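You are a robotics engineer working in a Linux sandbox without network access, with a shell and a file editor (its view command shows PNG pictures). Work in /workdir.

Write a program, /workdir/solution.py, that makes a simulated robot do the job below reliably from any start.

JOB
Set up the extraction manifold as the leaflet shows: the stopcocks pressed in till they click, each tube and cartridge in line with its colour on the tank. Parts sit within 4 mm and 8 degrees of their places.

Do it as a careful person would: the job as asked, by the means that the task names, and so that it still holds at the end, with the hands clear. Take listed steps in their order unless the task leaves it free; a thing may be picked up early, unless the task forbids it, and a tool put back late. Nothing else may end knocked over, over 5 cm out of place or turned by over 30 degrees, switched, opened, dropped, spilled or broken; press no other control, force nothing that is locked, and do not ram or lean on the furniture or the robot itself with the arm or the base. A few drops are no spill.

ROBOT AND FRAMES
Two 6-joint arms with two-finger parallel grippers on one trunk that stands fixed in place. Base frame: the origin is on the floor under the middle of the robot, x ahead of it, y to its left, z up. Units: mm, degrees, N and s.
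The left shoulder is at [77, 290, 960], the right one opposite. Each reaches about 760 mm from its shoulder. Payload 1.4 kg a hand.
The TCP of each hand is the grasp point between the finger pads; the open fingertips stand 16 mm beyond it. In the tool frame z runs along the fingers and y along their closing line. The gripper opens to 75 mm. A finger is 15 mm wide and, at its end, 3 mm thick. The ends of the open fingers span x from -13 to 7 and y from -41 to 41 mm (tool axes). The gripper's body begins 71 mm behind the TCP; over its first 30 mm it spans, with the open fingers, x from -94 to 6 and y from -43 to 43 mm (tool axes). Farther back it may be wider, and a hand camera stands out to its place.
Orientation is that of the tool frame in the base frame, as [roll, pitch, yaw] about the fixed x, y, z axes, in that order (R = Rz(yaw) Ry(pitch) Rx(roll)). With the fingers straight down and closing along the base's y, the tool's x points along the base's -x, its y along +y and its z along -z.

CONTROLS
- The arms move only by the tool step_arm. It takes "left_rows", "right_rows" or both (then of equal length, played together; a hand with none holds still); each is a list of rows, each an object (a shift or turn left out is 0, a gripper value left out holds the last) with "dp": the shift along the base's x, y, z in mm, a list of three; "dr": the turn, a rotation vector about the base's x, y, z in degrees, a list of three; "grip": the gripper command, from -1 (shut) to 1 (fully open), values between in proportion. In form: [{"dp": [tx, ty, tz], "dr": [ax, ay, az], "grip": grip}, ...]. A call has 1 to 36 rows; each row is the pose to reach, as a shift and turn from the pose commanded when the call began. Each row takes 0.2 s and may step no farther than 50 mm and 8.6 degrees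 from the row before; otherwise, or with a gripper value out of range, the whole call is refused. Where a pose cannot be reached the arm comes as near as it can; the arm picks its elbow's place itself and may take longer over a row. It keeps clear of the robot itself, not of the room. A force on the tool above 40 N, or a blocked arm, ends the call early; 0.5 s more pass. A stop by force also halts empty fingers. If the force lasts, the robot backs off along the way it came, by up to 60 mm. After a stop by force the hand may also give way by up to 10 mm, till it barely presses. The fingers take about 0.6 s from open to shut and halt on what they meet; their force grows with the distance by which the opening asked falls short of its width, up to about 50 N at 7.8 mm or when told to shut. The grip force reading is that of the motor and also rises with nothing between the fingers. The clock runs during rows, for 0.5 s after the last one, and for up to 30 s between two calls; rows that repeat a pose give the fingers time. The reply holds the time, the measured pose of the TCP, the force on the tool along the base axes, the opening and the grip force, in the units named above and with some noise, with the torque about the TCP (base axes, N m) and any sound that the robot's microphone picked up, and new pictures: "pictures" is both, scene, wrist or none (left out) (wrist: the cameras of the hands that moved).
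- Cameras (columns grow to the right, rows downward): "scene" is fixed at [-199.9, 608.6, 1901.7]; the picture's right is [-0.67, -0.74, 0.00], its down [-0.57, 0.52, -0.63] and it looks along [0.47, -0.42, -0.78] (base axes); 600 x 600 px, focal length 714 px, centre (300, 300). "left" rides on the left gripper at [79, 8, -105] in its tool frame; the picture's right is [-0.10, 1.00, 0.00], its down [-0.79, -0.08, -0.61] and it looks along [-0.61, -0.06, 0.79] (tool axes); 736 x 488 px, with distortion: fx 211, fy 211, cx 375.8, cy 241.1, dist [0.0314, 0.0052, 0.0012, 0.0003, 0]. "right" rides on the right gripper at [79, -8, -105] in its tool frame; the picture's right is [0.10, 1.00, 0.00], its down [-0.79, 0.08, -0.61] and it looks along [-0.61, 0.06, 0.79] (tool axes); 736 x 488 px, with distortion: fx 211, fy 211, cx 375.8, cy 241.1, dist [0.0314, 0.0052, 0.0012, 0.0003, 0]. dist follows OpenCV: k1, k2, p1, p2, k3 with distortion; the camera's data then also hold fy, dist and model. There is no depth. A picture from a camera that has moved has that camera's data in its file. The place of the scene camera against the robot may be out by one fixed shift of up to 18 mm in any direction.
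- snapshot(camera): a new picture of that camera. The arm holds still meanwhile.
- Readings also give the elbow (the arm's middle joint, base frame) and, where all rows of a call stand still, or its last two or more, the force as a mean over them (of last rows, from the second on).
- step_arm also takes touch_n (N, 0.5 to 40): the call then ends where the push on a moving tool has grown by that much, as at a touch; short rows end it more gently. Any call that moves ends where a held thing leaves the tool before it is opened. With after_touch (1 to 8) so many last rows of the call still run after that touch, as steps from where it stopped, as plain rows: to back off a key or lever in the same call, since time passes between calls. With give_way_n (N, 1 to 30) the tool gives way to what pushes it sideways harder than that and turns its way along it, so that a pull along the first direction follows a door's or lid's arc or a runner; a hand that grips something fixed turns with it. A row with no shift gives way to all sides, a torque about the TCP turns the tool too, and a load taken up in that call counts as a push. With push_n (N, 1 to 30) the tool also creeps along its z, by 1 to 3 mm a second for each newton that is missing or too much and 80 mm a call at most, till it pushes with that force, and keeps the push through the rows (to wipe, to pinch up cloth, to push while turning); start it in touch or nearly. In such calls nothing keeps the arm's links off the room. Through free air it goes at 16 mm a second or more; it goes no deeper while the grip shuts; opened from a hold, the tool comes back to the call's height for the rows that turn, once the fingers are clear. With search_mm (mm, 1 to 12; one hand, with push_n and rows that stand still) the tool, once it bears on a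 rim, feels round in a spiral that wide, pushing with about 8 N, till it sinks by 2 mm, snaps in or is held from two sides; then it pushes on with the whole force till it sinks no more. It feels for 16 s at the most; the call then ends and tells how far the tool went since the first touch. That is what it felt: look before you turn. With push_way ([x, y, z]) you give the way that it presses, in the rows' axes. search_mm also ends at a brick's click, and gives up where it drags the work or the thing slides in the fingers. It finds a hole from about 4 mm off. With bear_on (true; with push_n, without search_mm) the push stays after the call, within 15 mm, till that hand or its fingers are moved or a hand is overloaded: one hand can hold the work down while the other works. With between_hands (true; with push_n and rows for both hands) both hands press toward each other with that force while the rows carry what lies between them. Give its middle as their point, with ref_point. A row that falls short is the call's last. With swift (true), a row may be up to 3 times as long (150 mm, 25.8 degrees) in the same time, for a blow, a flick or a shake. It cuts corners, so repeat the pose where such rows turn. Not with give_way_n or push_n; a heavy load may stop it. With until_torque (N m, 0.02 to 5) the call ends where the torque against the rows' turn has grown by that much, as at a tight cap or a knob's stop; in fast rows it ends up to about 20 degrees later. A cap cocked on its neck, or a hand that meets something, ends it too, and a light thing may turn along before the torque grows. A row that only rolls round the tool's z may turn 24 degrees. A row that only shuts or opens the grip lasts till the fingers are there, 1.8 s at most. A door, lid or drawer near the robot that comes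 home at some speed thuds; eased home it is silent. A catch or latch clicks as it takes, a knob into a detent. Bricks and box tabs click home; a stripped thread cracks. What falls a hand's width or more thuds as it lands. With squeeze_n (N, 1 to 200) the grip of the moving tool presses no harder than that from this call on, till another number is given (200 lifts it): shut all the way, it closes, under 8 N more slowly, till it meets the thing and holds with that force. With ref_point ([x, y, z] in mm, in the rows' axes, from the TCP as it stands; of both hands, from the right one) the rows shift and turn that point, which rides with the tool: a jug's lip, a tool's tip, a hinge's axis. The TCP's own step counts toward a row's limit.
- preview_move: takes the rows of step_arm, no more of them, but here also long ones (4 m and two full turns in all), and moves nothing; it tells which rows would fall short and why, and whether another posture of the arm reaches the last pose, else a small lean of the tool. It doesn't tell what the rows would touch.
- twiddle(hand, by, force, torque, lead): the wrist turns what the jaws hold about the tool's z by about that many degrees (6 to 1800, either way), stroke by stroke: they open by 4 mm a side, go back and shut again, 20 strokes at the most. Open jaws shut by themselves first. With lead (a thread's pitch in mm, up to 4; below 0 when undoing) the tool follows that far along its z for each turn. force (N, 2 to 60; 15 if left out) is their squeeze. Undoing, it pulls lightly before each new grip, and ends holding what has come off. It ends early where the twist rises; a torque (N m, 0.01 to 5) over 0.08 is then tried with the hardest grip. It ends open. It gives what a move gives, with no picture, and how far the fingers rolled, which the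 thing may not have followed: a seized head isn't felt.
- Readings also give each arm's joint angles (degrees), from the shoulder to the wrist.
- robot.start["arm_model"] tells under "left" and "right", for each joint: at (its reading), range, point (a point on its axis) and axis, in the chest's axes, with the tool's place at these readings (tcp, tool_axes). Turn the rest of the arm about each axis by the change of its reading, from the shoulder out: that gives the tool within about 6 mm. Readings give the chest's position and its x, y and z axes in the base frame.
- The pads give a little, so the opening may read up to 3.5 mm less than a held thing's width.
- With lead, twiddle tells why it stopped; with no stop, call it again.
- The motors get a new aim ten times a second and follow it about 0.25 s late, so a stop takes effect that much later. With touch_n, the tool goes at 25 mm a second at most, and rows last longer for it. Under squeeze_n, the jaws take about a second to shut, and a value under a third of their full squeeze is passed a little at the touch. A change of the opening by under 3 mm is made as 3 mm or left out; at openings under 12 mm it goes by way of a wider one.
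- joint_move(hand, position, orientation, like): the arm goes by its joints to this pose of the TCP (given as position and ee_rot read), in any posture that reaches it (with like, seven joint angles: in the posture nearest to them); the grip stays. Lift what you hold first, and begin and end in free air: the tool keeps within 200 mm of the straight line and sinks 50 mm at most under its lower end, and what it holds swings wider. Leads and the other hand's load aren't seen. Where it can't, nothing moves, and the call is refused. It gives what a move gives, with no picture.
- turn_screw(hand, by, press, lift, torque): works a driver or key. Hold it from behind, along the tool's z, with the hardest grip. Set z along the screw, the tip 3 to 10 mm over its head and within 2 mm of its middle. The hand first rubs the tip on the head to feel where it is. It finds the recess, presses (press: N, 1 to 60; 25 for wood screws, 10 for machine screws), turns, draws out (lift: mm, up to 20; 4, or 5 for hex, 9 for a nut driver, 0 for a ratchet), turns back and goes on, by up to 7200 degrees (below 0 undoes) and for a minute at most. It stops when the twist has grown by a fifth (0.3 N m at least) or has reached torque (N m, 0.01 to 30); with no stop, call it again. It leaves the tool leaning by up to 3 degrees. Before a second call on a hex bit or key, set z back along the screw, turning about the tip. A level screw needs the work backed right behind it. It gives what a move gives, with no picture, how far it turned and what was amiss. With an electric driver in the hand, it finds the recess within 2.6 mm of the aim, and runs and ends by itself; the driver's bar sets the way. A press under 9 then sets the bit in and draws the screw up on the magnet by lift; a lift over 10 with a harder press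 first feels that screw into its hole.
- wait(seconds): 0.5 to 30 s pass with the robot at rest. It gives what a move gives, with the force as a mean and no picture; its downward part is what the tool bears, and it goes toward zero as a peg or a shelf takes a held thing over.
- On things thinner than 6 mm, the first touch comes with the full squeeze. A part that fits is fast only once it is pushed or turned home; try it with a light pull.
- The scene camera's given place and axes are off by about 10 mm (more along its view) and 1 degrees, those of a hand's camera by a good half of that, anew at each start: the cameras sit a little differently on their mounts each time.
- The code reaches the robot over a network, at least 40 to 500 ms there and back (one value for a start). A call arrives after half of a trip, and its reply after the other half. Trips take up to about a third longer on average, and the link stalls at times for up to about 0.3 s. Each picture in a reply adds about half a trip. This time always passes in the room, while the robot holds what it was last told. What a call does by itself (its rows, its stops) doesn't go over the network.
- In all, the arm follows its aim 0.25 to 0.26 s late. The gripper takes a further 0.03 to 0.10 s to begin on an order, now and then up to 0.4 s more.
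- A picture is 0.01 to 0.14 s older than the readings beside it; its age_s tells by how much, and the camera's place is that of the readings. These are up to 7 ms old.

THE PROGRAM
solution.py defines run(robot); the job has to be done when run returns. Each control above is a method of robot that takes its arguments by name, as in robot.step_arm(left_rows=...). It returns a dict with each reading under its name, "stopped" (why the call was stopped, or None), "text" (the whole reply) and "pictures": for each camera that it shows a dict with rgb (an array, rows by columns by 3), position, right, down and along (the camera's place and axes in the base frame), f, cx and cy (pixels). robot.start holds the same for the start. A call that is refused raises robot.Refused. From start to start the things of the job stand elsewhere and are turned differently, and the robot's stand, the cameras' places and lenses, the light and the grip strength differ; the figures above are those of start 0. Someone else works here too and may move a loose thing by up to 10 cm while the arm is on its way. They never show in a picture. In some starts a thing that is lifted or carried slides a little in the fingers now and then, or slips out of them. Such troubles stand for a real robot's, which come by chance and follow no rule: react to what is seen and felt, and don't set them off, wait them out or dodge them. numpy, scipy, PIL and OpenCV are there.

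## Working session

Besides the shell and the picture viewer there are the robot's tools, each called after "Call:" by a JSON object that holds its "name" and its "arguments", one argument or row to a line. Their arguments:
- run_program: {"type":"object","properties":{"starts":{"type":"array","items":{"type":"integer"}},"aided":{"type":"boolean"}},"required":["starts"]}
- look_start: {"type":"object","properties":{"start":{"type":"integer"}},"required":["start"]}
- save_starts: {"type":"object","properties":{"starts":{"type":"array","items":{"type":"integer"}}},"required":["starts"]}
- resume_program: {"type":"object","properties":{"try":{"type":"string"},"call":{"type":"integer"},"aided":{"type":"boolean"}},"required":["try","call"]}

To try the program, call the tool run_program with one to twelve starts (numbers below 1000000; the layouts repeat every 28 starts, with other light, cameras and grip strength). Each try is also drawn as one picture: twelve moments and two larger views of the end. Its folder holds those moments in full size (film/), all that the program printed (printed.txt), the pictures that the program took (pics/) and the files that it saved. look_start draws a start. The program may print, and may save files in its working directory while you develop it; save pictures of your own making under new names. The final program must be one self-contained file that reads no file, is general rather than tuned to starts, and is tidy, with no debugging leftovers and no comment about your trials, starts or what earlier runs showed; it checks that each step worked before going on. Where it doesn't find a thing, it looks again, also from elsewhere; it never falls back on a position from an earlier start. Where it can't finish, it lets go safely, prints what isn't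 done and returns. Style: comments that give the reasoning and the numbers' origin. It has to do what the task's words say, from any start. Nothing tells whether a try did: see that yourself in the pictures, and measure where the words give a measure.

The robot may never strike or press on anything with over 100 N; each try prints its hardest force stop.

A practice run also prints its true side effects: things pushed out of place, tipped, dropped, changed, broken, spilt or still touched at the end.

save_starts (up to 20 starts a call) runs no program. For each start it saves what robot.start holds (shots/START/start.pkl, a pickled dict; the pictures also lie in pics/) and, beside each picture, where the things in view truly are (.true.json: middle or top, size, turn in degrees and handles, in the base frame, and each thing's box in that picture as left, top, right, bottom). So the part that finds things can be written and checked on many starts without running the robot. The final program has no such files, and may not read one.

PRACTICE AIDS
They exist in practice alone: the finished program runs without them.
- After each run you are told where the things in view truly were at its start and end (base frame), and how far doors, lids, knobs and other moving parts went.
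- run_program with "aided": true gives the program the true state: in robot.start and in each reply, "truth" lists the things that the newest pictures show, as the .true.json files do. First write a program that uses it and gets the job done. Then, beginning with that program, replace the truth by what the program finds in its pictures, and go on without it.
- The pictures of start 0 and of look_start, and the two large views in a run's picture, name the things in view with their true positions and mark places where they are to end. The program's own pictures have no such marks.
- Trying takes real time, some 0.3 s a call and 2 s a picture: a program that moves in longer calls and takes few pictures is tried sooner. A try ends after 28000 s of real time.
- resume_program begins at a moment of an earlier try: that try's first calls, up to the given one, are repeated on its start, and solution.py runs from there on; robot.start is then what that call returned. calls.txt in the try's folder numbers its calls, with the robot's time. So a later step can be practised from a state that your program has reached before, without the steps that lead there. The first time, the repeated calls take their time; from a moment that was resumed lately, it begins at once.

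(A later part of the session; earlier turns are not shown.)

```bash
cd /workdir && ls && wc -l src/*.py dev/*.py && cat mk.sh && cat src/a_head.py src/b_shape.py
```

```text
__pycache__
dev
mk.sh
pics
runs
shots
solution.py
src
start0
tmp
    75 src/a_head.py
   187 src/b_shape.py
   148 src/c_things.py
   367 src/d_world.py
   170 src/e_hand.py
   304 src/f_job.py
    28 dev/base0.py
    28 dev/calviews.py
    79 dev/debug.py
     5 dev/ed.py
    50 dev/errm.py
    24 dev/errm2.py
    24 dev/errm3.py
    31 dev/ex1.py
    33 dev/ex2.py
    26 dev/ex3.py
    21 dev/ex4.py
    29 dev/ex5.py
    19 dev/ex6.py
    21 dev/fing0.py
    62 dev/fing1.py
    55 dev/geo.py
    48 dev/gfit.py
    51 dev/gfit2.py
    23 dev/gfit3.py
    31 dev/kin.py
     9 dev/load.py
    31 dev/meas.py
    53 dev/off1.py
    12 dev/offl.py
    21 dev/reach.py
    27 dev/resume.py
   103 dev/sfm.py
    12 dev/sheet.py
    23 dev/slip.py
    29 dev/stiff.py
    15 dev/t1.py
     7 dev/vs.py
  2281 total
#!/bin/sh
cd /workdir; cat src/*.py > solution.py; for f in "$@"; do cat dev/$f.py >> solution.py; done; python -m py_compile solution.py && wc -l solution.py
import cv2
import numpy as np
from scipy.linalg import block_diag
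from scipy.spatial import ConvexHull
from scipy.spatial.transform import Rotation

X, Y, Z = np.eye(3)
norm = np.linalg.norm


class Setback(Exception):
    """A step has gone wrong. Looking again and trying anew may mend it."""


# ---------------------------------------------------------------- poses

def pose(position=(0, 0, 0), degrees=(0, 0, 0)):
    """The matrix of a position and a rotation vector, or a stack of them."""
    position, degrees = np.broadcast_arrays(np.array(position, float), np.array(degrees, float))
    T = np.zeros(position.shape[:-1] + (4, 4))
    T[..., :3, :3] = Rotation.from_rotvec(np.radians(degrees.reshape(-1, 3))).as_matrix().reshape(T[..., :3, :3].shape)
    T[..., :3, 3], T[..., 3, 3] = position, 1
    return T


def frame(position, axes):
    """The pose whose axes are the given columns, squared up."""
    return pose(position, Rotation.from_matrix(axes).as_rotvec(degrees=True))


def turn_of(T):
    return Rotation.from_matrix(T[..., :3, :3]).as_rotvec(degrees=True)


def inverse(T):
    return np.linalg.inv(T)


def apply(T, points):
    return np.asarray(points, float) @ np.swapaxes(T[..., :3, :3], -1, -2) + (T[:3, 3] if T.ndim == 2 else T[:, None, :3, 3])


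def difference(T, start):
    """The shift and the turn, both in the base's axes, that lead from start to T."""
    return np.concatenate([T[..., :3, 3] - start[..., :3, 3], turn_of(T @ inverse(start))], -1)


def moved(T, step):
    """T after a shift and a turn about its own origin, both in the base's axes; or after each of many."""
    step = np.asarray(step, float)
    return pose(T[..., :3, 3] + step[..., :3], step[..., 3:]) @ pose(-T[..., :3, 3]) @ T


def raised(T, height):
    return pose(np.multiply.outer(height, Z)) @ T


def heading_of(v):
    return np.degrees(np.arctan2(v[..., 1], v[..., 0]))


def unit(v):
    return v / (norm(v, axis=-1, keepdims=True) + 1e-12)


def twists(position, axes):
    """What a mm along each axis and a degree about each do: columns of (speed at the origin, spin)."""
    spin = np.radians(axes[:3, :3])
    return np.block([[axes[:3, :3], np.cross(position, spin.T).T], [np.zeros((3, 3)), spin]])


def grid(*axes):
    return np.stack(np.meshgrid(*axes, indexing="ij"), -1).reshape(-1, len(axes))


# ---------------------------------------------------------------- shapes

# How the inside of an edge compares with what lies beyond it in a picture.
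LIGHT, DARK, VIVID, ANY = range(4)
# What a spot on a thing looks like. COLOURED is any of the first three.
BLUE, GREEN, YELLOW, RED, COLOURED, WHITE, BLACK = range(7)
COLOUR_NAMES = ["blue", "green", "yellow"]


class Shape:
    """A thing as edges to measure, marks to find it by, and convex solids that hide and obstruct."""

    def __init__(self, spacing=4.1):
        self.spacing = spacing
        self.edges = np.zeros((0, 16))   # place, tangent, outward, seen face, hidden face, tone
        self.flanks = np.zeros((0, 5))   # point of an upright cylinder's axis, radius, tone
        self.marks = []                  # place, look, and 1 if the place has that look or -1 if it lacks it
        self.solids = []                 # hull, planes, whether opaque

    def mark(self, xs, ys, z, look, sign=1):
        self.marks += [(np.array([x, y, z], float), look, sign) for x in xs for y in ys]

    def edge(self, place, tangent, outward, seen, hidden, tone):
        columns = [np.broadcast_to(v, place.shape) for v in (place, tangent, outward, seen, hidden)]
        self.edges = np.vstack([self.edges, np.column_stack(columns + [np.full(len(place), tone)])])

    def solid(self, corners, opaque=True):
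        hull = ConvexHull(np.array(corners, float))
        self.solids.append((hull, np.unique(hull.equations.round(6), axis=0), opaque))

    def line(self, a, b, outward, seen, hidden, tone, trim=1.5):
        a, b = np.array(a, float), np.array(b, float)
        length = norm(b - a)
        if length > 2 * trim:
            along = np.linspace(trim, length - trim, int(length / self.spacing) + 2)
            self.edge(a + np.outer(along, unit(b - a)), unit(b - a), outward, seen, hidden, tone)

    def spokes(self, radius, axes=(X, Y)):
        angles = np.linspace(0, 2 * np.pi, max(12, int(7 * radius / self.spacing)), endpoint=False)
        return np.outer(np.cos(angles), axes[0]) + np.outer(np.sin(angles), axes[1])

    def box(self, x, y, z, tone=None, trim=6.0, opaque=True, foot=True):
        """Of a box only the outline counts: the edges between a seen and a hidden face, short of round corners.

        Without foot, the lower edges are left out: what stands on a surface meets it in its own shadow."""
        spans = np.array([x, y, z], float)
        self.solid(grid(*spans), opaque)
        for k in range(3 if tone is not None else 0):
            i, j = (k + 1) % 3, (k + 2) % 3
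            for high_i, high_j in np.ndindex(2, 2):
                ends = np.zeros((2, 3))
                ends[:, k], ends[:, i], ends[:, j] = spans[k], spans[i, high_i], spans[j, high_j]
                one, other = np.eye(3)[i] * (2 * high_i - 1), np.eye(3)[j] * (2 * high_j - 1)
                if trim < 2 or k < 2 and (foot or ends[0, 2] == z[1]):
                    self.line(*ends, one + other, one, other, tone, trim)
                    self.line(*ends, one + other, other, one, tone, trim)

    def cylinder(self, z, radius, tone=None, rims="", x=0, y=0, opaque=True):
        """An upright cylinder. Rims: t, b the outline of its top and bottom; n the top's near arc."""
        axis, out = np.array([x, y, 0.0]), self.spokes(radius)
        self.solid([axis + h * Z + radius * spoke for spoke in self.spokes(0) for h in z], opaque)
        if tone is None:
            return
        low, high = (axis + h * Z + radius * out for h in z)
        along = np.cross(Z, out)
        if "t" in rims:
            self.edge(high, along, out + Z, Z, out, tone)
        if "n" in rims:
            self.edge(high, along, Z, out, -out, tone)
        if "b" in rims:
            self.edge(low, along, -Z, out, -out, tone)
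        heights = np.linspace(z[0] + 1.5, z[1] - 1.5, int((z[1] - z[0]) / self.spacing * 1.5) + 1)
        self.flanks = np.vstack([self.flanks, [(x, y, h, radius, tone) for h in heights]])

    def disc(self, centre, radius, tone, axes=(X, Y)):
        out, face = self.spokes(radius, axes), np.cross(*axes)
        self.edge(np.array(centre) + radius * out, np.cross(face, out), out, face, -face, tone)

    def outline(self, eye):
        """The edge points that face the eye, as rows of place, tangent, outward direction and tone."""
        sight = unit(eye - self.edges[:, :3])
        facing = ((self.edges[:, 9:12] * sight).sum(1) > 0.2) & ((self.edges[:, 12:15] * sight).sum(1) < 0)
        rows = [self.edges[facing][:, np.r_[:9, 15]]]
        axis, radius, tone = np.split(self.flanks, [3, 4], axis=1)
        level = (eye - axis) * (1, 1, 0)
        near = np.minimum(radius / (norm(level, axis=1, keepdims=True) + 1e-9), 0.99)
        for sign in (1, -1):
            side = near * unit(level) + sign * np.sqrt(1 - near ** 2) * np.cross(Z, unit(level))
            rows.append(np.hstack([axis + radius * side, np.broadcast_to(Z, side.shape), side, tone]))
        return np.vstack(rows)

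    def hides(self, eye, points, margins):
        """Which points lie behind a solid, seen from the eye, with the solids grown by each point's margin."""
        hidden = np.zeros(len(points), bool)
        rays = (points - eye).T
        for _, planes, opaque in self.solids:
            if opaque:
                rate = planes[:, :3] @ rays + 1e-9
                cross = (margins - (planes[:, :3] @ eye + planes[:, 3])[:, None]) / rate
                hidden |= np.where(rate < 0, cross, 0).max(0) < np.where(rate > 0, cross, 1).min(0).clip(max=1)
        return hidden

    def skin(self, spacing):
        """Points all over the solids, about that far apart."""
        points = []
        for hull, _, _ in self.solids:
            for corners in hull.points[hull.simplices]:
                n = int(norm(corners - np.roll(corners, 1, 0), axis=1).max() / spacing) + 1
                points += [np.array([i, j, n - i - j]) / n @ corners for i in range(n + 1) for j in range(n + 1 - i)]
        points = np.array(points)
        return points[np.unique((points / spacing * (1.3, 4, 1.3)).round(), axis=0, return_index=True)[1]]

    def distance(self, points, enough):
        """How far each point is outside the solids, or at least `enough`."""
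        nearest = np.full(len(points), float(enough))
        for hull, planes, _ in self.solids:
            near = ((points > hull.min_bound - enough) & (points < hull.max_bound + enough)).all(1)
            to_faces = (points[near] @ planes[:, :3].T + planes[:, 3]).max(1)
            nearest[near] = np.minimum(nearest[near], to_faces)
        return nearest


# ---------------------------------------------------------------- pictures

class Picture:
    def __init__(self, data):
        self.rgb = np.asarray(data["rgb"], np.float32)
        self.size = np.array(self.rgb.shape[1::-1])
        self.focus = np.array([data["f"], data.get("fy", data["f"])])
        self.middle = np.array([data["cx"], data["cy"]])
        self.distortion = data.get("dist", np.zeros(5))
        self.looks = None

    def pixels(self, points):
        """Pixels of points in the camera's frame, by OpenCV's lens model."""
        depth = np.maximum(points[..., 2], 1.0)
        x, y = points[..., 0] / depth, points[..., 1] / depth
        k1, k2, p1, p2, k3 = self.distortion
        r = x * x + y * y
        gain = 1 + r * (k1 + r * (k2 + r * k3))
        bent = np.stack([x * gain + 2 * p1 * x * y + p2 * (r + 2 * x * x),
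                         y * gain + 2 * p2 * x * y + p1 * (r + 2 * y * y)], -1)
        return np.clip(bent * self.focus + self.middle, -1e4, 1e4)

    def shows(self, pixels, margin=6):
        return ((pixels > margin) & (pixels < self.size - 1 - margin)).all(-1)

    def sample(self, pixels):
        """Colours at an array of rows by columns of pixels."""
        return cv2.remap(self.rgb, pixels.astype(np.float32), None, cv2.INTER_CUBIC, borderMode=cv2.BORDER_REPLICATE)

    def classify(self, grey):
        """For each look, how much each pixel has it, from 0 to 1. The table's grey takes out the camera's cast."""
        red, green, blue = np.moveaxis(self.rgb / grey, 2, 0)
        high, low = np.maximum(np.maximum(red, green), blue), np.minimum(np.minimum(red, green), blue)
        leads = [blue - np.maximum(red, green), green - np.maximum(red, blue),
                 np.minimum(red, green) - blue - 1.2 * np.abs(red - green) + 0.3 * np.maximum(red - green, 0),
                 red - 1.3 * np.maximum(green, blue)]
        hues = [np.clip((lead / (high + 0.15) - 0.1) / 0.12, 0, 1) for lead in leads]
        # White parts are about twice as bright as the table, the black ones half as bright.
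        self.looks = np.array(hues + [np.maximum.reduce(hues[:3]), np.clip((low - 1.25) / 0.3, 0, 1),
                                      np.clip((0.8 - high) / 0.2, 0, 1)], np.float32)

    def find_edges(self, pixels, normals, tones, spread):
        """For each expected edge point: how far along its normal the picture has it (NaN for nowhere), and
        whether it is lighter inside. Spread is how far off the expectation may be, in pixels."""
        reach = min(2.5 * spread.max(), 40) + 3
        steps = np.arange(-reach, reach + 0.1, 0.5)
        line = pixels[:, None] + steps[:, None] * normals[:, None]
        beside = normals[:, None, ::-1] * (1, -1)
        profile = sum(self.sample(line + k * beside) for k in (-1, 0, 1)) / 3
        slope = norm(profile[:, 4:-2] - profile[:, 2:-4], axis=2)
        inside, outside, steps = profile[:, :-6], profile[:, 6:], steps[3:-3]
        lighter = inside.mean(2) - outside.mean(2)
        richer = np.ptp(inside, axis=2) - np.ptp(outside, axis=2)
        contrast = np.choose(tones[:, None], [lighter, -lighter, np.where(richer > 20, richer, 0), np.abs(lighter)])
        peak = np.zeros(slope.shape, bool)
        peak[:, 1:-1] = (slope[:, 1:-1] > slope[:, :-2]) & (slope[:, 1:-1] >= slope[:, 2:])
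        # A step of 10 grey levels stands clear of the grain; beyond 60, nearness alone decides.
        score = peak * (contrast > 10) * np.minimum(contrast, 60) * np.exp(-0.5 * (steps / spread[:, None]) ** 2)
        rows, best = np.arange(len(pixels)), np.clip(score.argmax(1), 1, len(steps) - 2)
        before, at, after = (slope[rows, best + k] for k in (-1, 0, 1))
        offset = steps[best] + 0.25 * (before - after) / np.minimum(before - 2 * at + after, -1e-6)
        found = (score[rows, best] > 0) & (np.abs(steps[best]) < 2.5 * spread)
        return np.where(found, offset, np.nan), np.sign(lighter[rows, best])
```

```bash
cd /workdir && cat src/c_things.py src/d_world.py
```

```text
# ---------------------------------------------------------------- the things of the job
# All sizes were measured on the parts. Each thing's origin is under its middle; as the robot sees it, its x points
# to the right and its y away. Only the make of the things is known here; where they are is found in the pictures.

TABLE = 740.0                               # the bench's nominal height; the arms' bases are measured against it
PORTS = np.array([-94, -64, -34, 34, 64, 94.0])   # labels, rack holes and lid ports, along x
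SLOTS = np.arange(-100, 101, 40.0)          # the places on the two boards
MAT = 8.0                                   # a board's thickness
LABEL_Y, LABEL_Z = -42.5, 62.7
TANK_FLOOR, TANK_RIM = 8.0, 125.0
RACK_FLOOR, RACK_TOP = 7.3, 62.0
LID_SEAT, LID_UNDERSIDE, PORT_TOP = 97.0, 29.5, 46.6
COCK_ROW, COCK_FOOT, COCK_TIP, COCK_TOP = -65.0, 4.0, 8.0, 32.0
CARTRIDGE_TIP = 8.0


def tank_shape():
    """Glass gives no sure edges, so the tank is measured by its six labels and its gauge."""
    shape = Shape()
    for x in PORTS:
        corners = np.array([x, LABEL_Y, LABEL_Z]) + np.array([(-1, 0, -1), (1, 0, -1), (1, 0, 1), (-1, 0, 1)]) * (11.4, 0, 10.45)
        for k, outward in enumerate((-Z, X, Z, -X)):
            shape.line(corners[k], corners[(k + 1) % 4], outward, -Y, Y, VIVID, 3)
        shape.box((x - 11.4, x + 11.4), (LABEL_Y, -41.5), (40, 73.1))
    shape.disc((0, -67.9, 27), 18.3, LIGHT, (X, Z))
    shape.solid([(0, y, 27) + 20 * spoke for spoke in shape.spokes(0, (X, Z)) for y in (-67.9, -42)])
    shape.box((118, 141), (-6, 6), (46, 58))
    for side in (-1, 1):
        shape.box((-118, 118), sorted((36 * side, 42 * side)), (0, TANK_RIM), opaque=False)
        shape.box(sorted((112 * side, 118 * side)), (-42, 42), (0, TANK_RIM), opaque=False)
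    shape.mark(PORTS, [LABEL_Y], LABEL_Z, COLOURED)
    shape.mark([-124, 0, 124], [LABEL_Y], LABEL_Z, COLOURED, -1)
    shape.mark([-64, 64], [LABEL_Y], LABEL_Z + 24, COLOURED, -1)
    shape.mark([0], [-55], 47, BLACK)
    return shape


def rack_shape():
    shape = Shape()
    shape.box((-107.9, 107.9), (-21, 21), (RACK_TOP - 3, RACK_TOP), LIGHT, 7)
    shape.box((-107.9, 107.9), (-21, 21), (22, 26))
    shape.box((-108.1, 108.1), (-30.1, 30.1), (1.4, 6.4), LIGHT, 7)
    shape.cylinder((RACK_TOP, 108.5), 6.9, ANY, "tb")
    for x in PORTS:
        shape.disc((x, 0, RACK_TOP), 8.65, DARK)
    shape.mark([-100, -79, -49, -20, 20, 49, 79, 100], [-15, 15], RACK_TOP, WHITE)
    shape.mark([-100, -60, -20, 20, 60, 100], [31], RACK_TOP, WHITE, -1)
    shape.mark([-122, 122], [0, 15], RACK_TOP, WHITE, -1)
    shape.mark([0], [0], 85, WHITE, -1)
    return shape


def lid_shape():
    shape = Shape()
    shape.box((-133.3, 133.3), (-45.4, 45.4), (LID_UNDERSIDE, 38), LIGHT, 4)
    shape.cylinder((38, 63.5), 11.9, DARK, "tb")
    for x in PORTS:
        shape.cylinder((38, PORT_TOP), 6, DARK, "tb", x)
        shape.disc((x, 0, PORT_TOP), 2.6, DARK)
    for x, y in grid((-126, 126), (-30, 30)):
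        shape.cylinder((0, LID_UNDERSIDE), 3, x=x, y=y)
    shape.mark([-124, -62, 0, 62, 124], [-37, 37], 38, WHITE)
    shape.mark([-124, -62, 0, 62, 124], [-60, 54], 38, WHITE, -1)
    shape.mark([-146, 146], [-30, 30], 38, WHITE, -1)
    return shape


def tube_board_shape():
    shape = Shape(6.1)
    shape.box((-138.9, 138.9), (-179.3, 28.8), (0, MAT), VIVID, foot=False)
    shape.box((-120.3, 120.3), (-17.3, 17.3), (MAT, MAT + 39.9), LIGHT, foot=False)
    shape.mark([-114, -40, 40, 114], [-11], MAT + 40, WHITE)
    shape.mark([-120, -80, -40, 0, 40, 80, 120], [0], MAT + 80, COLOURED, -1)
    return shape


def cartridge_board_shape():
    shape = Shape(6.1)
    shape.box((-123.9, 123.9), (-84.7, 153.3), (0, MAT), VIVID, foot=False)
    shape.box((-118.2, 118.2), (-16, 16), (MAT, MAT + 36.1), LIGHT, foot=False)
    shape.box((-116, 116), (COCK_ROW - 11, COCK_ROW + 11), (MAT, MAT + 12.6), LIGHT, foot=False)
    shape.mark([-112, -40, 40, 112], [-10], MAT + 36, WHITE)
    shape.mark([-112, -40, 40, 112], [COCK_ROW], MAT + 12.6, WHITE)
    shape.mark([-120, -80, -40, 0, 40, 80, 120], [0], MAT + 55, COLOURED, -1)
    return shape


def tube_shape():
    shape = Shape()
    shape.cylinder((64.3, 96.5), 8.1, VIVID, "nb")
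    shape.cylinder((0, 100), 8)
    shape.mark([0], [0], 80, COLOURED)
    return shape


def stopcock_shape():
    shape = Shape(3.1)
    shape.cylinder((COCK_TIP, COCK_TOP), 6.2, LIGHT, "t")
    shape.cylinder((0, COCK_TIP), 2.1, ANY)
    shape.disc((0, 0, COCK_TOP), 2.45, DARK)
    shape.box((-1.4, 1.4), (-13.8, -8.1), (9.9, 22.9), VIVID, 1)
    shape.mark([0], [-11], 17, RED)
    return shape


def cartridge_shape():
    shape = Shape()
    shape.cylinder((39.2, 69.5), 7.9, VIVID, "nb")
    shape.cylinder((73, 75), 9.8)
    shape.disc((0, 0, 75), 9.8, LIGHT)
    shape.cylinder((CARTRIDGE_TIP, 24), 7.7, ANY)
    shape.cylinder((24, 39.2), 7.7)
    shape.cylinder((0, CARTRIDGE_TIP), 2.1, ANY)
    shape.mark([0], [0], 54, COLOURED)
    return shape


# The outline of a finger as its own camera sees it, from the outer side round the tip to the pad's far edge,
# in tool axes with y counted outward from the pad.
FINGER_OUTLINE = np.array([(7, 19.6, -45.1), (6.9, 13.4, -30.1), (6.3, 6.75, -12.5), (6.45, 3.5, 5.1), (5.85, 2.05, 15.4),
                           (4.6, -0.1, 15.5), (-5.3, -0.75, 13.4), (-27.1, 0, -11.4), (-49.15, 1.5, -36.8)])
OPEN = 75.0


def finger_shape(width):
    shape = Shape()
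    sections = [[(x, y, z) for x in (6.5, far) for y in (0, thickness)]
                for z, far, thickness in ((16, -5, 2.5), (5, -14, 3.6), (-12, -28, 6.8), (-62, -75, 26))]
    for side in (1, -1):
        for upper, lower in zip(sections, sections[1:]):
            shape.solid((np.array(upper + lower) + width / 2 * Y) * (1, side, 1))
        outline = (FINGER_OUTLINE + width / 2 * Y) * (1, side, 1)
        # The outline was measured on the open hand and holds for that alone.
        for a, b, outward in zip(outline, outline[1:], [Y] * 4 + [Z, Z - 2 * Y, -Y, -Y] if width > OPEN - 1 else []):
            shape.line(a, b, outward * (1, side, 1), X, -X, DARK, 1)
    return shape


def gripper_shape():
    """The gripper behind its fingers: the body, the wrist, and the camera on its stick."""
    shape = Shape()
    shape.box((-94, 10), (-50, 50), (-90, -60))
    shape.cylinder((-210, -90), 32, x=-44)
    shape.box((66, 102), (-24, 24), (-140, -103), opaque=False)
    shape.box((-15, 66), (-12, 12), (-160, -122), opaque=False)
    return shape


# ---------------------------------------------------------------- what is known, and how well

class Belief:
    """All that is not known exactly, as the mean and covariance of one Kalman filter."""

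    def __init__(self):
        self.mean, self.cov = np.zeros(0), np.zeros((0, 0))

    def add(self, sigmas):
        self.cov = block_diag(self.cov, np.diag(np.square(sigmas)))
        self.mean = np.r_[self.mean, np.zeros(len(sigmas))]
        return slice(len(self.mean) - len(sigmas), len(self.mean))

    def loosen(self, slot, sigmas):
        self.cov[slot, slot] += np.diag(np.square(sigmas))

    def fade(self, slot, keep, sigmas):
        """Keeps that share of what is known of a slot and fills up with fresh doubt."""
        self.mean[slot] *= keep
        self.cov[slot] *= keep
        self.cov[:, slot] *= keep
        self.loosen(slot, np.sqrt(1 - keep ** 2) * np.array(sigmas))


class Arm:
    """Where an arm's tool and camera truly are, given its readings.

    The readings are off by a shifted base, an offset in each joint, a sag that grows with each joint's load, and a
    small rest that changes as the arm moves. The filter learns all of these from the pictures."""

    REST = [0.6] * 3 + [0.1] * 3
    SOFTNESS = np.array([0, 0.03, 0.03, 0.35, 0.9, 0])     # degrees per N m
    STIFFNESS = np.array([200, 350, 200, 10, 10, 10])      # N m per radian by which a motor is kept from its aim
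    MASSES = np.array([1.2, 0.85, 0.46, 0.35, 0.75])       # kg: upper arm, forearm, two wrist links, hand

    def __init__(self, belief, name, start):
        self.belief, self.name = belief, name
        model = start["arm_model"][name]
        self.joints = [k for k, (low, high) in enumerate(model["range"]) if high > low]
        self.zero, self.limits, points, axes = (np.array(model[key], float)[self.joints]
                                                for key in ("at", "range", "point", "axis"))
        chest = frame(start["chest position"], np.transpose(start["chest axes"]))
        self.points, self.axes = apply(chest, points), unit(axes) @ chest[:3, :3].T
        self.home = chest @ frame(model["tcp"], np.transpose(model["tool_axes"]))
        self.base = belief.add([8, 5, 8, 0.4, 0.8, 0.2])
        self.offsets = belief.add([1.2, 1.5, 1.5, 2.5, 1.5, 1.5])
        self.softness = belief.add([0.001, 0.02, 0.02, 0.1, 0.4, 0.001])
        self.mount = belief.add([4, 4, 7, 0.5, 0.5, 0.5])
        self.rest = belief.add(self.REST)
        self.bloom = belief.add([0.15])     # pixels by which light spreads over an edge
        self.load = 0.0
        self.reading = None
        self.read(start)

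    def read(self, reply):
        turn = Rotation.from_euler("xyz", reply[self.name + "_ee_rot"], degrees=True).as_rotvec(degrees=True)
        reading = pose(reply[self.name + "_position"], turn)
        if self.reading is not None:
            step = difference(reading, self.reading)
            # Gear play turns over within the first millimetres of a move; the remainder changes with the posture.
            travel = norm(step[:3]) + 4 * norm(step[3:])
            self.belief.fade(self.rest, np.exp(-0.02 - 0.2 * np.tanh(travel / 4) - travel / 150), self.REST)
        self.reading = reading
        self.angles = np.array(reply[self.name + "_joint angles"], float)[self.joints]
        self.width = reply[self.name + "_width"]
        self.force = np.array(reply.get(self.name + "_mean force", reply[self.name + "_force"]))
        data = (reply.get("pictures") or {}).get(self.name)
        if data:
            self.lens = inverse(reading) @ frame(data["position"], np.transpose([data[k] for k in ("right", "down", "along")]))

    def links(self, angles):
        """For rows of joint angles: the tool's pose, and a point and the axis of each joint."""
        turns = pose(self.points, (angles - self.zero)[..., None] * self.axes) @ pose(-self.points)
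        for k in range(1, 6):
            turns[:, k] = turns[:, k - 1] @ turns[:, k]
        axes = np.einsum("nkij,kj->nki", turns[..., :3, :3], self.axes)
        return turns[:, 5] @ self.home, np.einsum("nkij,kj->nki", turns[..., :3, :3], self.points) + turns[..., :3, 3], axes

    def torques(self, angles):
        tool, points, axes = self.links(angles)
        centres = np.concatenate([(points[:, 1:4] + points[:, 2:5]) / 2, points[:, 5:],
                                  apply(tool, [(-44, 0, -110), (0, 0, 0)])], 1)
        weights = -9.81e-3 * np.outer(np.r_[self.MASSES, self.load], Z)
        moments = np.cross(centres[:, None] - points[:, :, None], weights)
        return np.einsum("njlk,njk,jl->nj", moments, axes, np.triu(np.ones((6, 6)), -1))

    def true_angles(self, angles):
        mean = self.belief.mean
        return angles + mean[self.offsets] + (self.SOFTNESS + mean[self.softness]) * self.torques(angles)

    def stand(self):
        return moved(pose(self.points[0]), self.belief.mean[self.base]) @ pose(-self.points[0])

    def error(self, angles):
        """What turns a read pose into the true one, at rows of joint angles."""
        return self.stand() @ self.links(self.true_angles(angles))[0] @ inverse(self.links(angles)[0])

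    def place(self):
        """The tool's true pose, and its twist per unit of each unknown."""
        angles, stand = self.angles[None], self.stand()
        _, points, axes = self.links(self.true_angles(angles))
        points, spins = apply(stand, points[0]), np.radians(axes[0] @ stand[:3, :3].T)
        T = moved(self.error(angles)[0] @ self.reading, self.belief.mean[self.rest])
        rate = np.zeros((6, len(self.belief.mean)))
        rate[:, self.base] = twists(points[0], np.eye(3))
        rate[:, self.offsets] = np.hstack([np.cross(points, spins), spins]).T
        rate[:, self.softness] = rate[:, self.offsets] * self.torques(angles)
        rate[:, self.rest] = twists(T[:3, 3], np.eye(3))
        return T, rate

    def camera(self):
        T, rate = self.place()
        T = T @ self.lens @ pose(*self.belief.mean[self.mount].reshape(2, 3))
        rate[:, self.mount] = twists(T[:3, 3], T)
        return T, rate

    def solve(self, goals):
        """The joint angles that bring the true tool to each goal, and by how many mm each is missed."""
        angles = np.tile(self.angles, (len(goals), 1))
        scale = np.array([1, 1, 1, 3.5, 3.5, 3.5])      # a degree counts as its arc at the hand's length
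        for k in range(24):
            if k in (0, 12):
                wanted = inverse(self.error(angles)) @ goals
            tool, points, axes = self.links(angles)
            miss = difference(wanted, tool) * scale
            rate = np.concatenate([np.cross(np.radians(axes), tool[:, None, :3, 3] - points), axes], 2) * scale
            step = np.linalg.solve(rate @ rate.swapaxes(1, 2) + 0.02 * np.eye(6), rate @ miss[..., None])[..., 0]
            step *= np.minimum(1, 20 / (np.abs(step).max(1, keepdims=True) + 1e-9))
            angles = np.clip(angles + step, self.limits[:, 0] + 3, self.limits[:, 1] - 3)
        return angles, norm(miss, axis=1)


class Thing:
    """A rigid thing that rests on the table, on another thing, or in a hand."""

    def __init__(self, world, name, shape, play=0.0):
        self.belief, self.name, self.shape = world.belief, name, shape
        self.play = play        # how many mm a touch may shift it on what it rests on
        self.slot = self.belief.add([0.02] * 6)
        self.parent, self.local = None, np.eye(4)
        self.found = False
        self.votes = np.zeros((len(shape.marks), 3))    # how blue, green and yellow its marks have looked
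        world.things.append(self)

    def put(self, parent, local, sigmas):
        """Expects it at that pose on the parent, give or take that many mm and degrees along its own axes."""
        self.parent, self.local = parent, local
        self.belief.fade(self.slot, 0, sigmas)

    def loosen(self, sigmas):
        self.belief.loosen(self.slot, sigmas)

    def jolt(self):
        """Allows for a touch, which may have shifted it and all that it rests on."""
        self.loosen(self.play * np.array([1, 1, 0.1, 0.05, 0.05, 0.5]))
        if isinstance(self.parent, Thing):
            self.parent.jolt()

    def place(self):
        T, rate = self.parent.place() if self.parent else (np.eye(4), np.zeros((6, len(self.belief.mean))))
        expected = T @ self.local
        T = expected @ pose(*self.belief.mean[self.slot].reshape(2, 3))
        rate = rate.copy()
        rate[:, self.slot] = twists(T[:3, 3], expected)
        return T, rate

    def pose(self):
        return self.place()[0]

    def known(self):
        return self.found and (not isinstance(self.parent, Thing) or self.parent.known())


class World:
    """Fits the things' outlines to the pictures, and thereby the arms' errors too."""

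    def __init__(self):
        self.belief, self.things = Belief(), []
        self.random = np.random.default_rng(0)

    def obstacles(self, *but):
        """Shape and pose of all that is known, but for these things and the things of these hands."""
        return [(thing.shape, thing.pose()) for thing in self.things
                if thing.known() and thing not in but and not (isinstance(thing.parent, Arm) and thing.parent in but)]

    def hidden(self, eye, points, owners):
        """Which points, each on the thing with that index, cannot be seen from the eye."""
        hidden = np.zeros(len(points), bool)
        for index, thing in enumerate(self.things):
            if thing.known():
                back = inverse(thing.pose())
                hidden |= thing.shape.hides(apply(back, eye), apply(back, points), np.where(owners == index, -0.3, 0.5))
        return hidden

    def outlines(self, camera, picture, things):
        """For the edge points that the camera should see: owner, place, pixel, normal, tone, and how many pixels
        each moves along its normal per mm."""
        eye, back = camera[:3, 3], inverse(camera)
        rows = [np.zeros((0, 11))]
        for thing in things:
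            T = thing.pose()
            own = thing.shape.outline(apply(inverse(T), eye))
            rows.append(np.column_stack([apply(T, own[:, :3]), own[:, 3:6] @ T[:3, :3].T, own[:, 6:9] @ T[:3, :3].T,
                                         own[:, 9], np.full(len(own), self.things.index(thing))]))
        rows = np.vstack(rows)
        seen = apply(back, rows[:, :3])
        # Beyond 480 mm the parts are too few pixels wide to tell one edge from the next.
        rows = rows[(seen[:, 2] > 30) & (norm(seen, axis=1) < 480) & picture.shows(picture.pixels(seen))]
        rows = rows[~self.hidden(eye, rows[:, :3], rows[:, 10])]
        places = rows[:, :3]
        pixels = picture.pixels(apply(back, places))
        slopes = np.stack([(picture.pixels(apply(back, places + 0.1 * axis)) - pixels) / 0.1 for axis in (X, Y, Z)], 2)
        normals = unit(np.einsum("nij,nj->ni", slopes, rows[:, 3:6]))[:, ::-1] * (1, -1)
        normals *= np.sign(np.einsum("ni,nij,nj->n", normals, slopes, rows[:, 6:9]))[:, None]
        return rows[:, 10].astype(int), places, pixels, normals, rows[:, 9].astype(int), np.einsum("ni,nij->nj", normals, slopes)

    def fit(self, arm, picture, things, prior, widest):
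        """One update of the filter, iterated from the present mean with a narrowing search for each edge.

        Returns the new covariance and, for each thing, how many edge points were due and how many agree."""
        belief = self.belief
        information = inverse(belief.cov)
        for narrowing in (1, 0.8, 0.55, 0.35, 0.2, 0.1, 0.1):
            camera, camera_rate = arm.camera()
            owners, places, pixels, normals, tones, slopes = self.outlines(camera, picture, things)
            total, pull, tally = information.copy(), information @ (prior - belief.mean), {}
            for index in np.unique(owners):
                thing, own = self.things[index], owners == index
                rate = np.vstack([thing.place()[1] - camera_rate, np.eye(len(prior))[arm.bloom]])
                rows = np.column_stack([slopes[own], np.cross(places[own], slopes[own]), np.ones(own.sum())])
                doubt = np.sqrt(((rows @ (rate @ belief.cov @ rate.T)) * rows).sum(1))
                spread = np.hypot(np.minimum(1.3 * doubt, widest) * narrowing, 0.8)
                offsets, rows[:, 6] = picture.find_edges(pixels[own], normals[own], tones[own], spread)
                misses = np.nan_to_num(offsets - rows[:, 6] * belief.mean[arm.bloom], nan=1e3)
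                noise = np.hypot(0.5 * spread, 0.2 * norm(slopes[own], axis=1))
                # A thing's edge points share their errors: together they count as 30 at the most.
                weights = min(1, 30 / own.sum()) / (1 + (misses / noise) ** 2 / 2) ** 2 / noise ** 2
                total += rate.T @ (rows.T * weights @ rows) @ rate
                pull += rate.T @ (rows.T @ (weights * misses))
                tally[thing] = (own.sum(), (np.abs(misses) < 2 * noise).sum())
            belief.mean = belief.mean + np.linalg.solve(total, pull)
        cov = inverse(total)
        return (cov + cov.T) / 2, tally

    def doubt(self, arm, thing):
        """The shift and turn of a thing against a camera, per unit of each unknown, and their covariance."""
        T, rate = thing.place()
        rate = np.linalg.solve(twists(T[:3, 3], np.eye(3)), rate - arm.camera()[1])
        return rate, rate @ self.belief.cov @ rate.T

    def absorb(self, arm, picture, skip):
        """Learns from all the things whose outlines can be foreseen well. Returns the share of each that agrees."""
        eye, prior, shares = arm.camera()[0][:3, 3], self.belief.mean, {}
        things = [thing for thing in self.things if thing.known() and thing is not skip and
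                  np.sqrt(np.trace(self.doubt(arm, thing)[1][:3, :3])) < 0.04 * norm(thing.pose()[:3, 3] - eye)]
        while True:
            self.belief.mean = prior
            cov, tally = self.fit(arm, picture, things, prior, 8)
            shares.update({thing: agree / due for thing, (due, agree) in tally.items() if due >= 10})
            # What has been moved would only mislead: fit again without it.
            astray = [thing for thing in things if shares.get(thing, 1) < 0.35]
            if not astray:
                self.belief.cov = cov
                return shares
            things = [thing for thing in things if thing not in astray]

    def follow(self, arm, picture, part):
        """Finds out by how much the part in a hand has slid down in the fingers, and allows for that."""
        part.loosen([0.2, 0.2, 1.2, 0.4, 0.4, 0.2 * part.keyed])
        prior, scores = self.belief.mean, {}
        for slide in (0, 3, 6, 9, 13):
            self.belief.mean = prior.copy()
            self.belief.mean[part.slot][2] -= slide
            start = self.belief.mean
            scores[slide] = self.fit(arm, picture, [part], start, 3)[1].get(part, (0, 0))[1], start
            # Most of the time nothing has slid, and the whole outline says so.
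            if slide == 0 and scores[0][0] > 0.9 * part.agreed:
                break
        slide = max(scores, key=lambda slide: scores[slide][0] - 2.5 * (slide > 0))
        part.agreed, self.belief.mean = scores[slide]
        if slide:
            part.loosen([1, 1, 1, 1.5, 1.5, 1 * part.keyed])

    def family(self, thing):
        return [thing] + [member for child in self.things if child.parent is thing and child.found
                          for member in self.family(child)]

    def guesses(self, arm, picture, thing, count):
        """The poses within its doubt at which a thing's marks suit the picture best, in the camera's frame."""
        T, back = thing.pose(), inverse(arm.camera()[0])
        marks = [(apply(inverse(T) @ member.pose(), place), look, sign)
                 for member in self.family(thing) for place, look, sign in member.shape.marks]
        kinds = [(look, sign) for _, look, sign in marks]
        maps = {look: cv2.GaussianBlur(picture.looks[look], (0, 0), 1.5) for look, _ in kinds}
        root = np.linalg.cholesky(self.doubt(arm, thing)[1])

        def score(draws):
            poses, total = (back @ moved(T, draws @ root.T))[:, :3], -0.002 * (draws ** 2).sum(1)
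            for place, look, sign in marks:
                pixels = picture.pixels(poses @ np.r_[place, 1])
                column, row = np.clip(pixels.round(), 0, picture.size - 1).astype(int).T
                total += sign * np.where(picture.shows(pixels), maps[look][row, column], 0.3) / kinds.count((look, sign)) ** 0.5
            return total

        draws = self.random.uniform(-2, 2, (count, 6))
        draws = draws[np.argsort(-score(draws))[:600]]
        # Each of the best climbs by itself, so that a row's likeness to itself one place on cannot win.
        for size in np.geomspace(8, 1, 12):
            trials = draws + self.random.normal(size=(12,) + draws.shape) * np.minimum(
                size * np.array([1, 1, 1, 0.5, 0.5, 0.5]) / np.diag(root), 0.5) * (np.arange(12) > 0)[:, None, None]
            scores = score(trials.reshape(-1, 6)).reshape(12, -1)
            draws = trials[scores.argmax(0), np.arange(len(draws))]
        steps, best = (draws @ root.T)[np.argsort(-scores.max(0))], []
        while len(steps) and len(best) < 3:
            best.append(back @ moved(T, steps[0]))
            steps = steps[norm((steps - steps[0]) * (1, 1, 0.3, 0.3, 0.3, 1), axis=1) > 10]
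        return best

    def search(self, arm, picture, thing, count=150000):
        """Looks for a thing anywhere within its doubt. Returns whether it was found."""
        belief, was_found = self.belief, thing.found
        prior, results = belief.mean, []
        thing.found = True
        for guess in self.guesses(arm, picture, thing, count):
            belief.mean = prior
            for _ in range(3):
                rate, cov = self.doubt(arm, thing)
                belief.mean = belief.mean + belief.cov @ rate.T @ np.linalg.solve(
                    cov, difference(arm.camera()[0] @ guess, thing.pose()))
            cov, tally = self.fit(arm, picture, self.family(thing), prior, 5)
            due, agree = np.sum([(0, 0)] + list(tally.values()), 0)
            results.append((agree / (due + 15), belief.mean, cov))
        share, mean, cov = max(results, key=lambda result: result[0])
        belief.mean, belief.cov, thing.found = (mean, cov, True) if share > 0.55 else (prior, belief.cov, was_found)
        return share > 0.55

    def see(self, arm, data):
        picture, back = Picture(data), inverse(arm.camera()[0])
        table = apply(back, grid(np.arange(330, 660, 15.0), np.arange(-400, 450, 15.0), [TABLE]))
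        pixels = picture.pixels(table)
        pixels = pixels[picture.shows(pixels) & (table[:, 2] > 0)]
        if len(pixels) > 100 or not hasattr(arm, "grey"):
            arm.grey = np.median(picture.sample(pixels[None])[0], 0)
        picture.classify(arm.grey)
        return picture

    def read_marks(self, arm, picture):
        """Notes the colours of the labels and the bands. Returns the small parts whose colour shows where it should."""
        camera, shown = arm.camera()[0], set()
        for thing in self.things:
            marks = [(place, look) for place, look, sign in thing.shape.marks if sign > 0 and look in (RED, COLOURED)]
            if not marks or not thing.known():
                continue
            places = apply(thing.pose(), [place for place, _ in marks])
            pixels = picture.pixels(apply(inverse(camera), places))
            # The marks lie inside their parts, so look at them from a little nearer.
            nearer = places + 14 * unit(camera[:3, 3] - places)
            clear = picture.shows(pixels) & ~self.hidden(camera[:3, 3], nearer, np.full(len(places), -1))
            for index in np.flatnonzero(clear):
                column, row = pixels[index].round().astype(int)
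                red, green, blue = picture.rgb[row, column] / arm.grey
                # Yellow has half a lead in green and green half a lead in yellow, so the greatest lead tells all three.
                leads = np.array([2 * blue - red - green, 2 * green - red - blue, red + green - 2 * blue])
                thing.votes[index] += leads / (red + green + blue + 0.3) * (150 / norm(places[index] - camera[:3, 3])) ** 2
                if len(marks) == 1 and picture.looks[marks[0][1], row - 2:row + 3, column - 2:column + 3].max() > 0.7:
                    shown.add(thing)
        return shown
```

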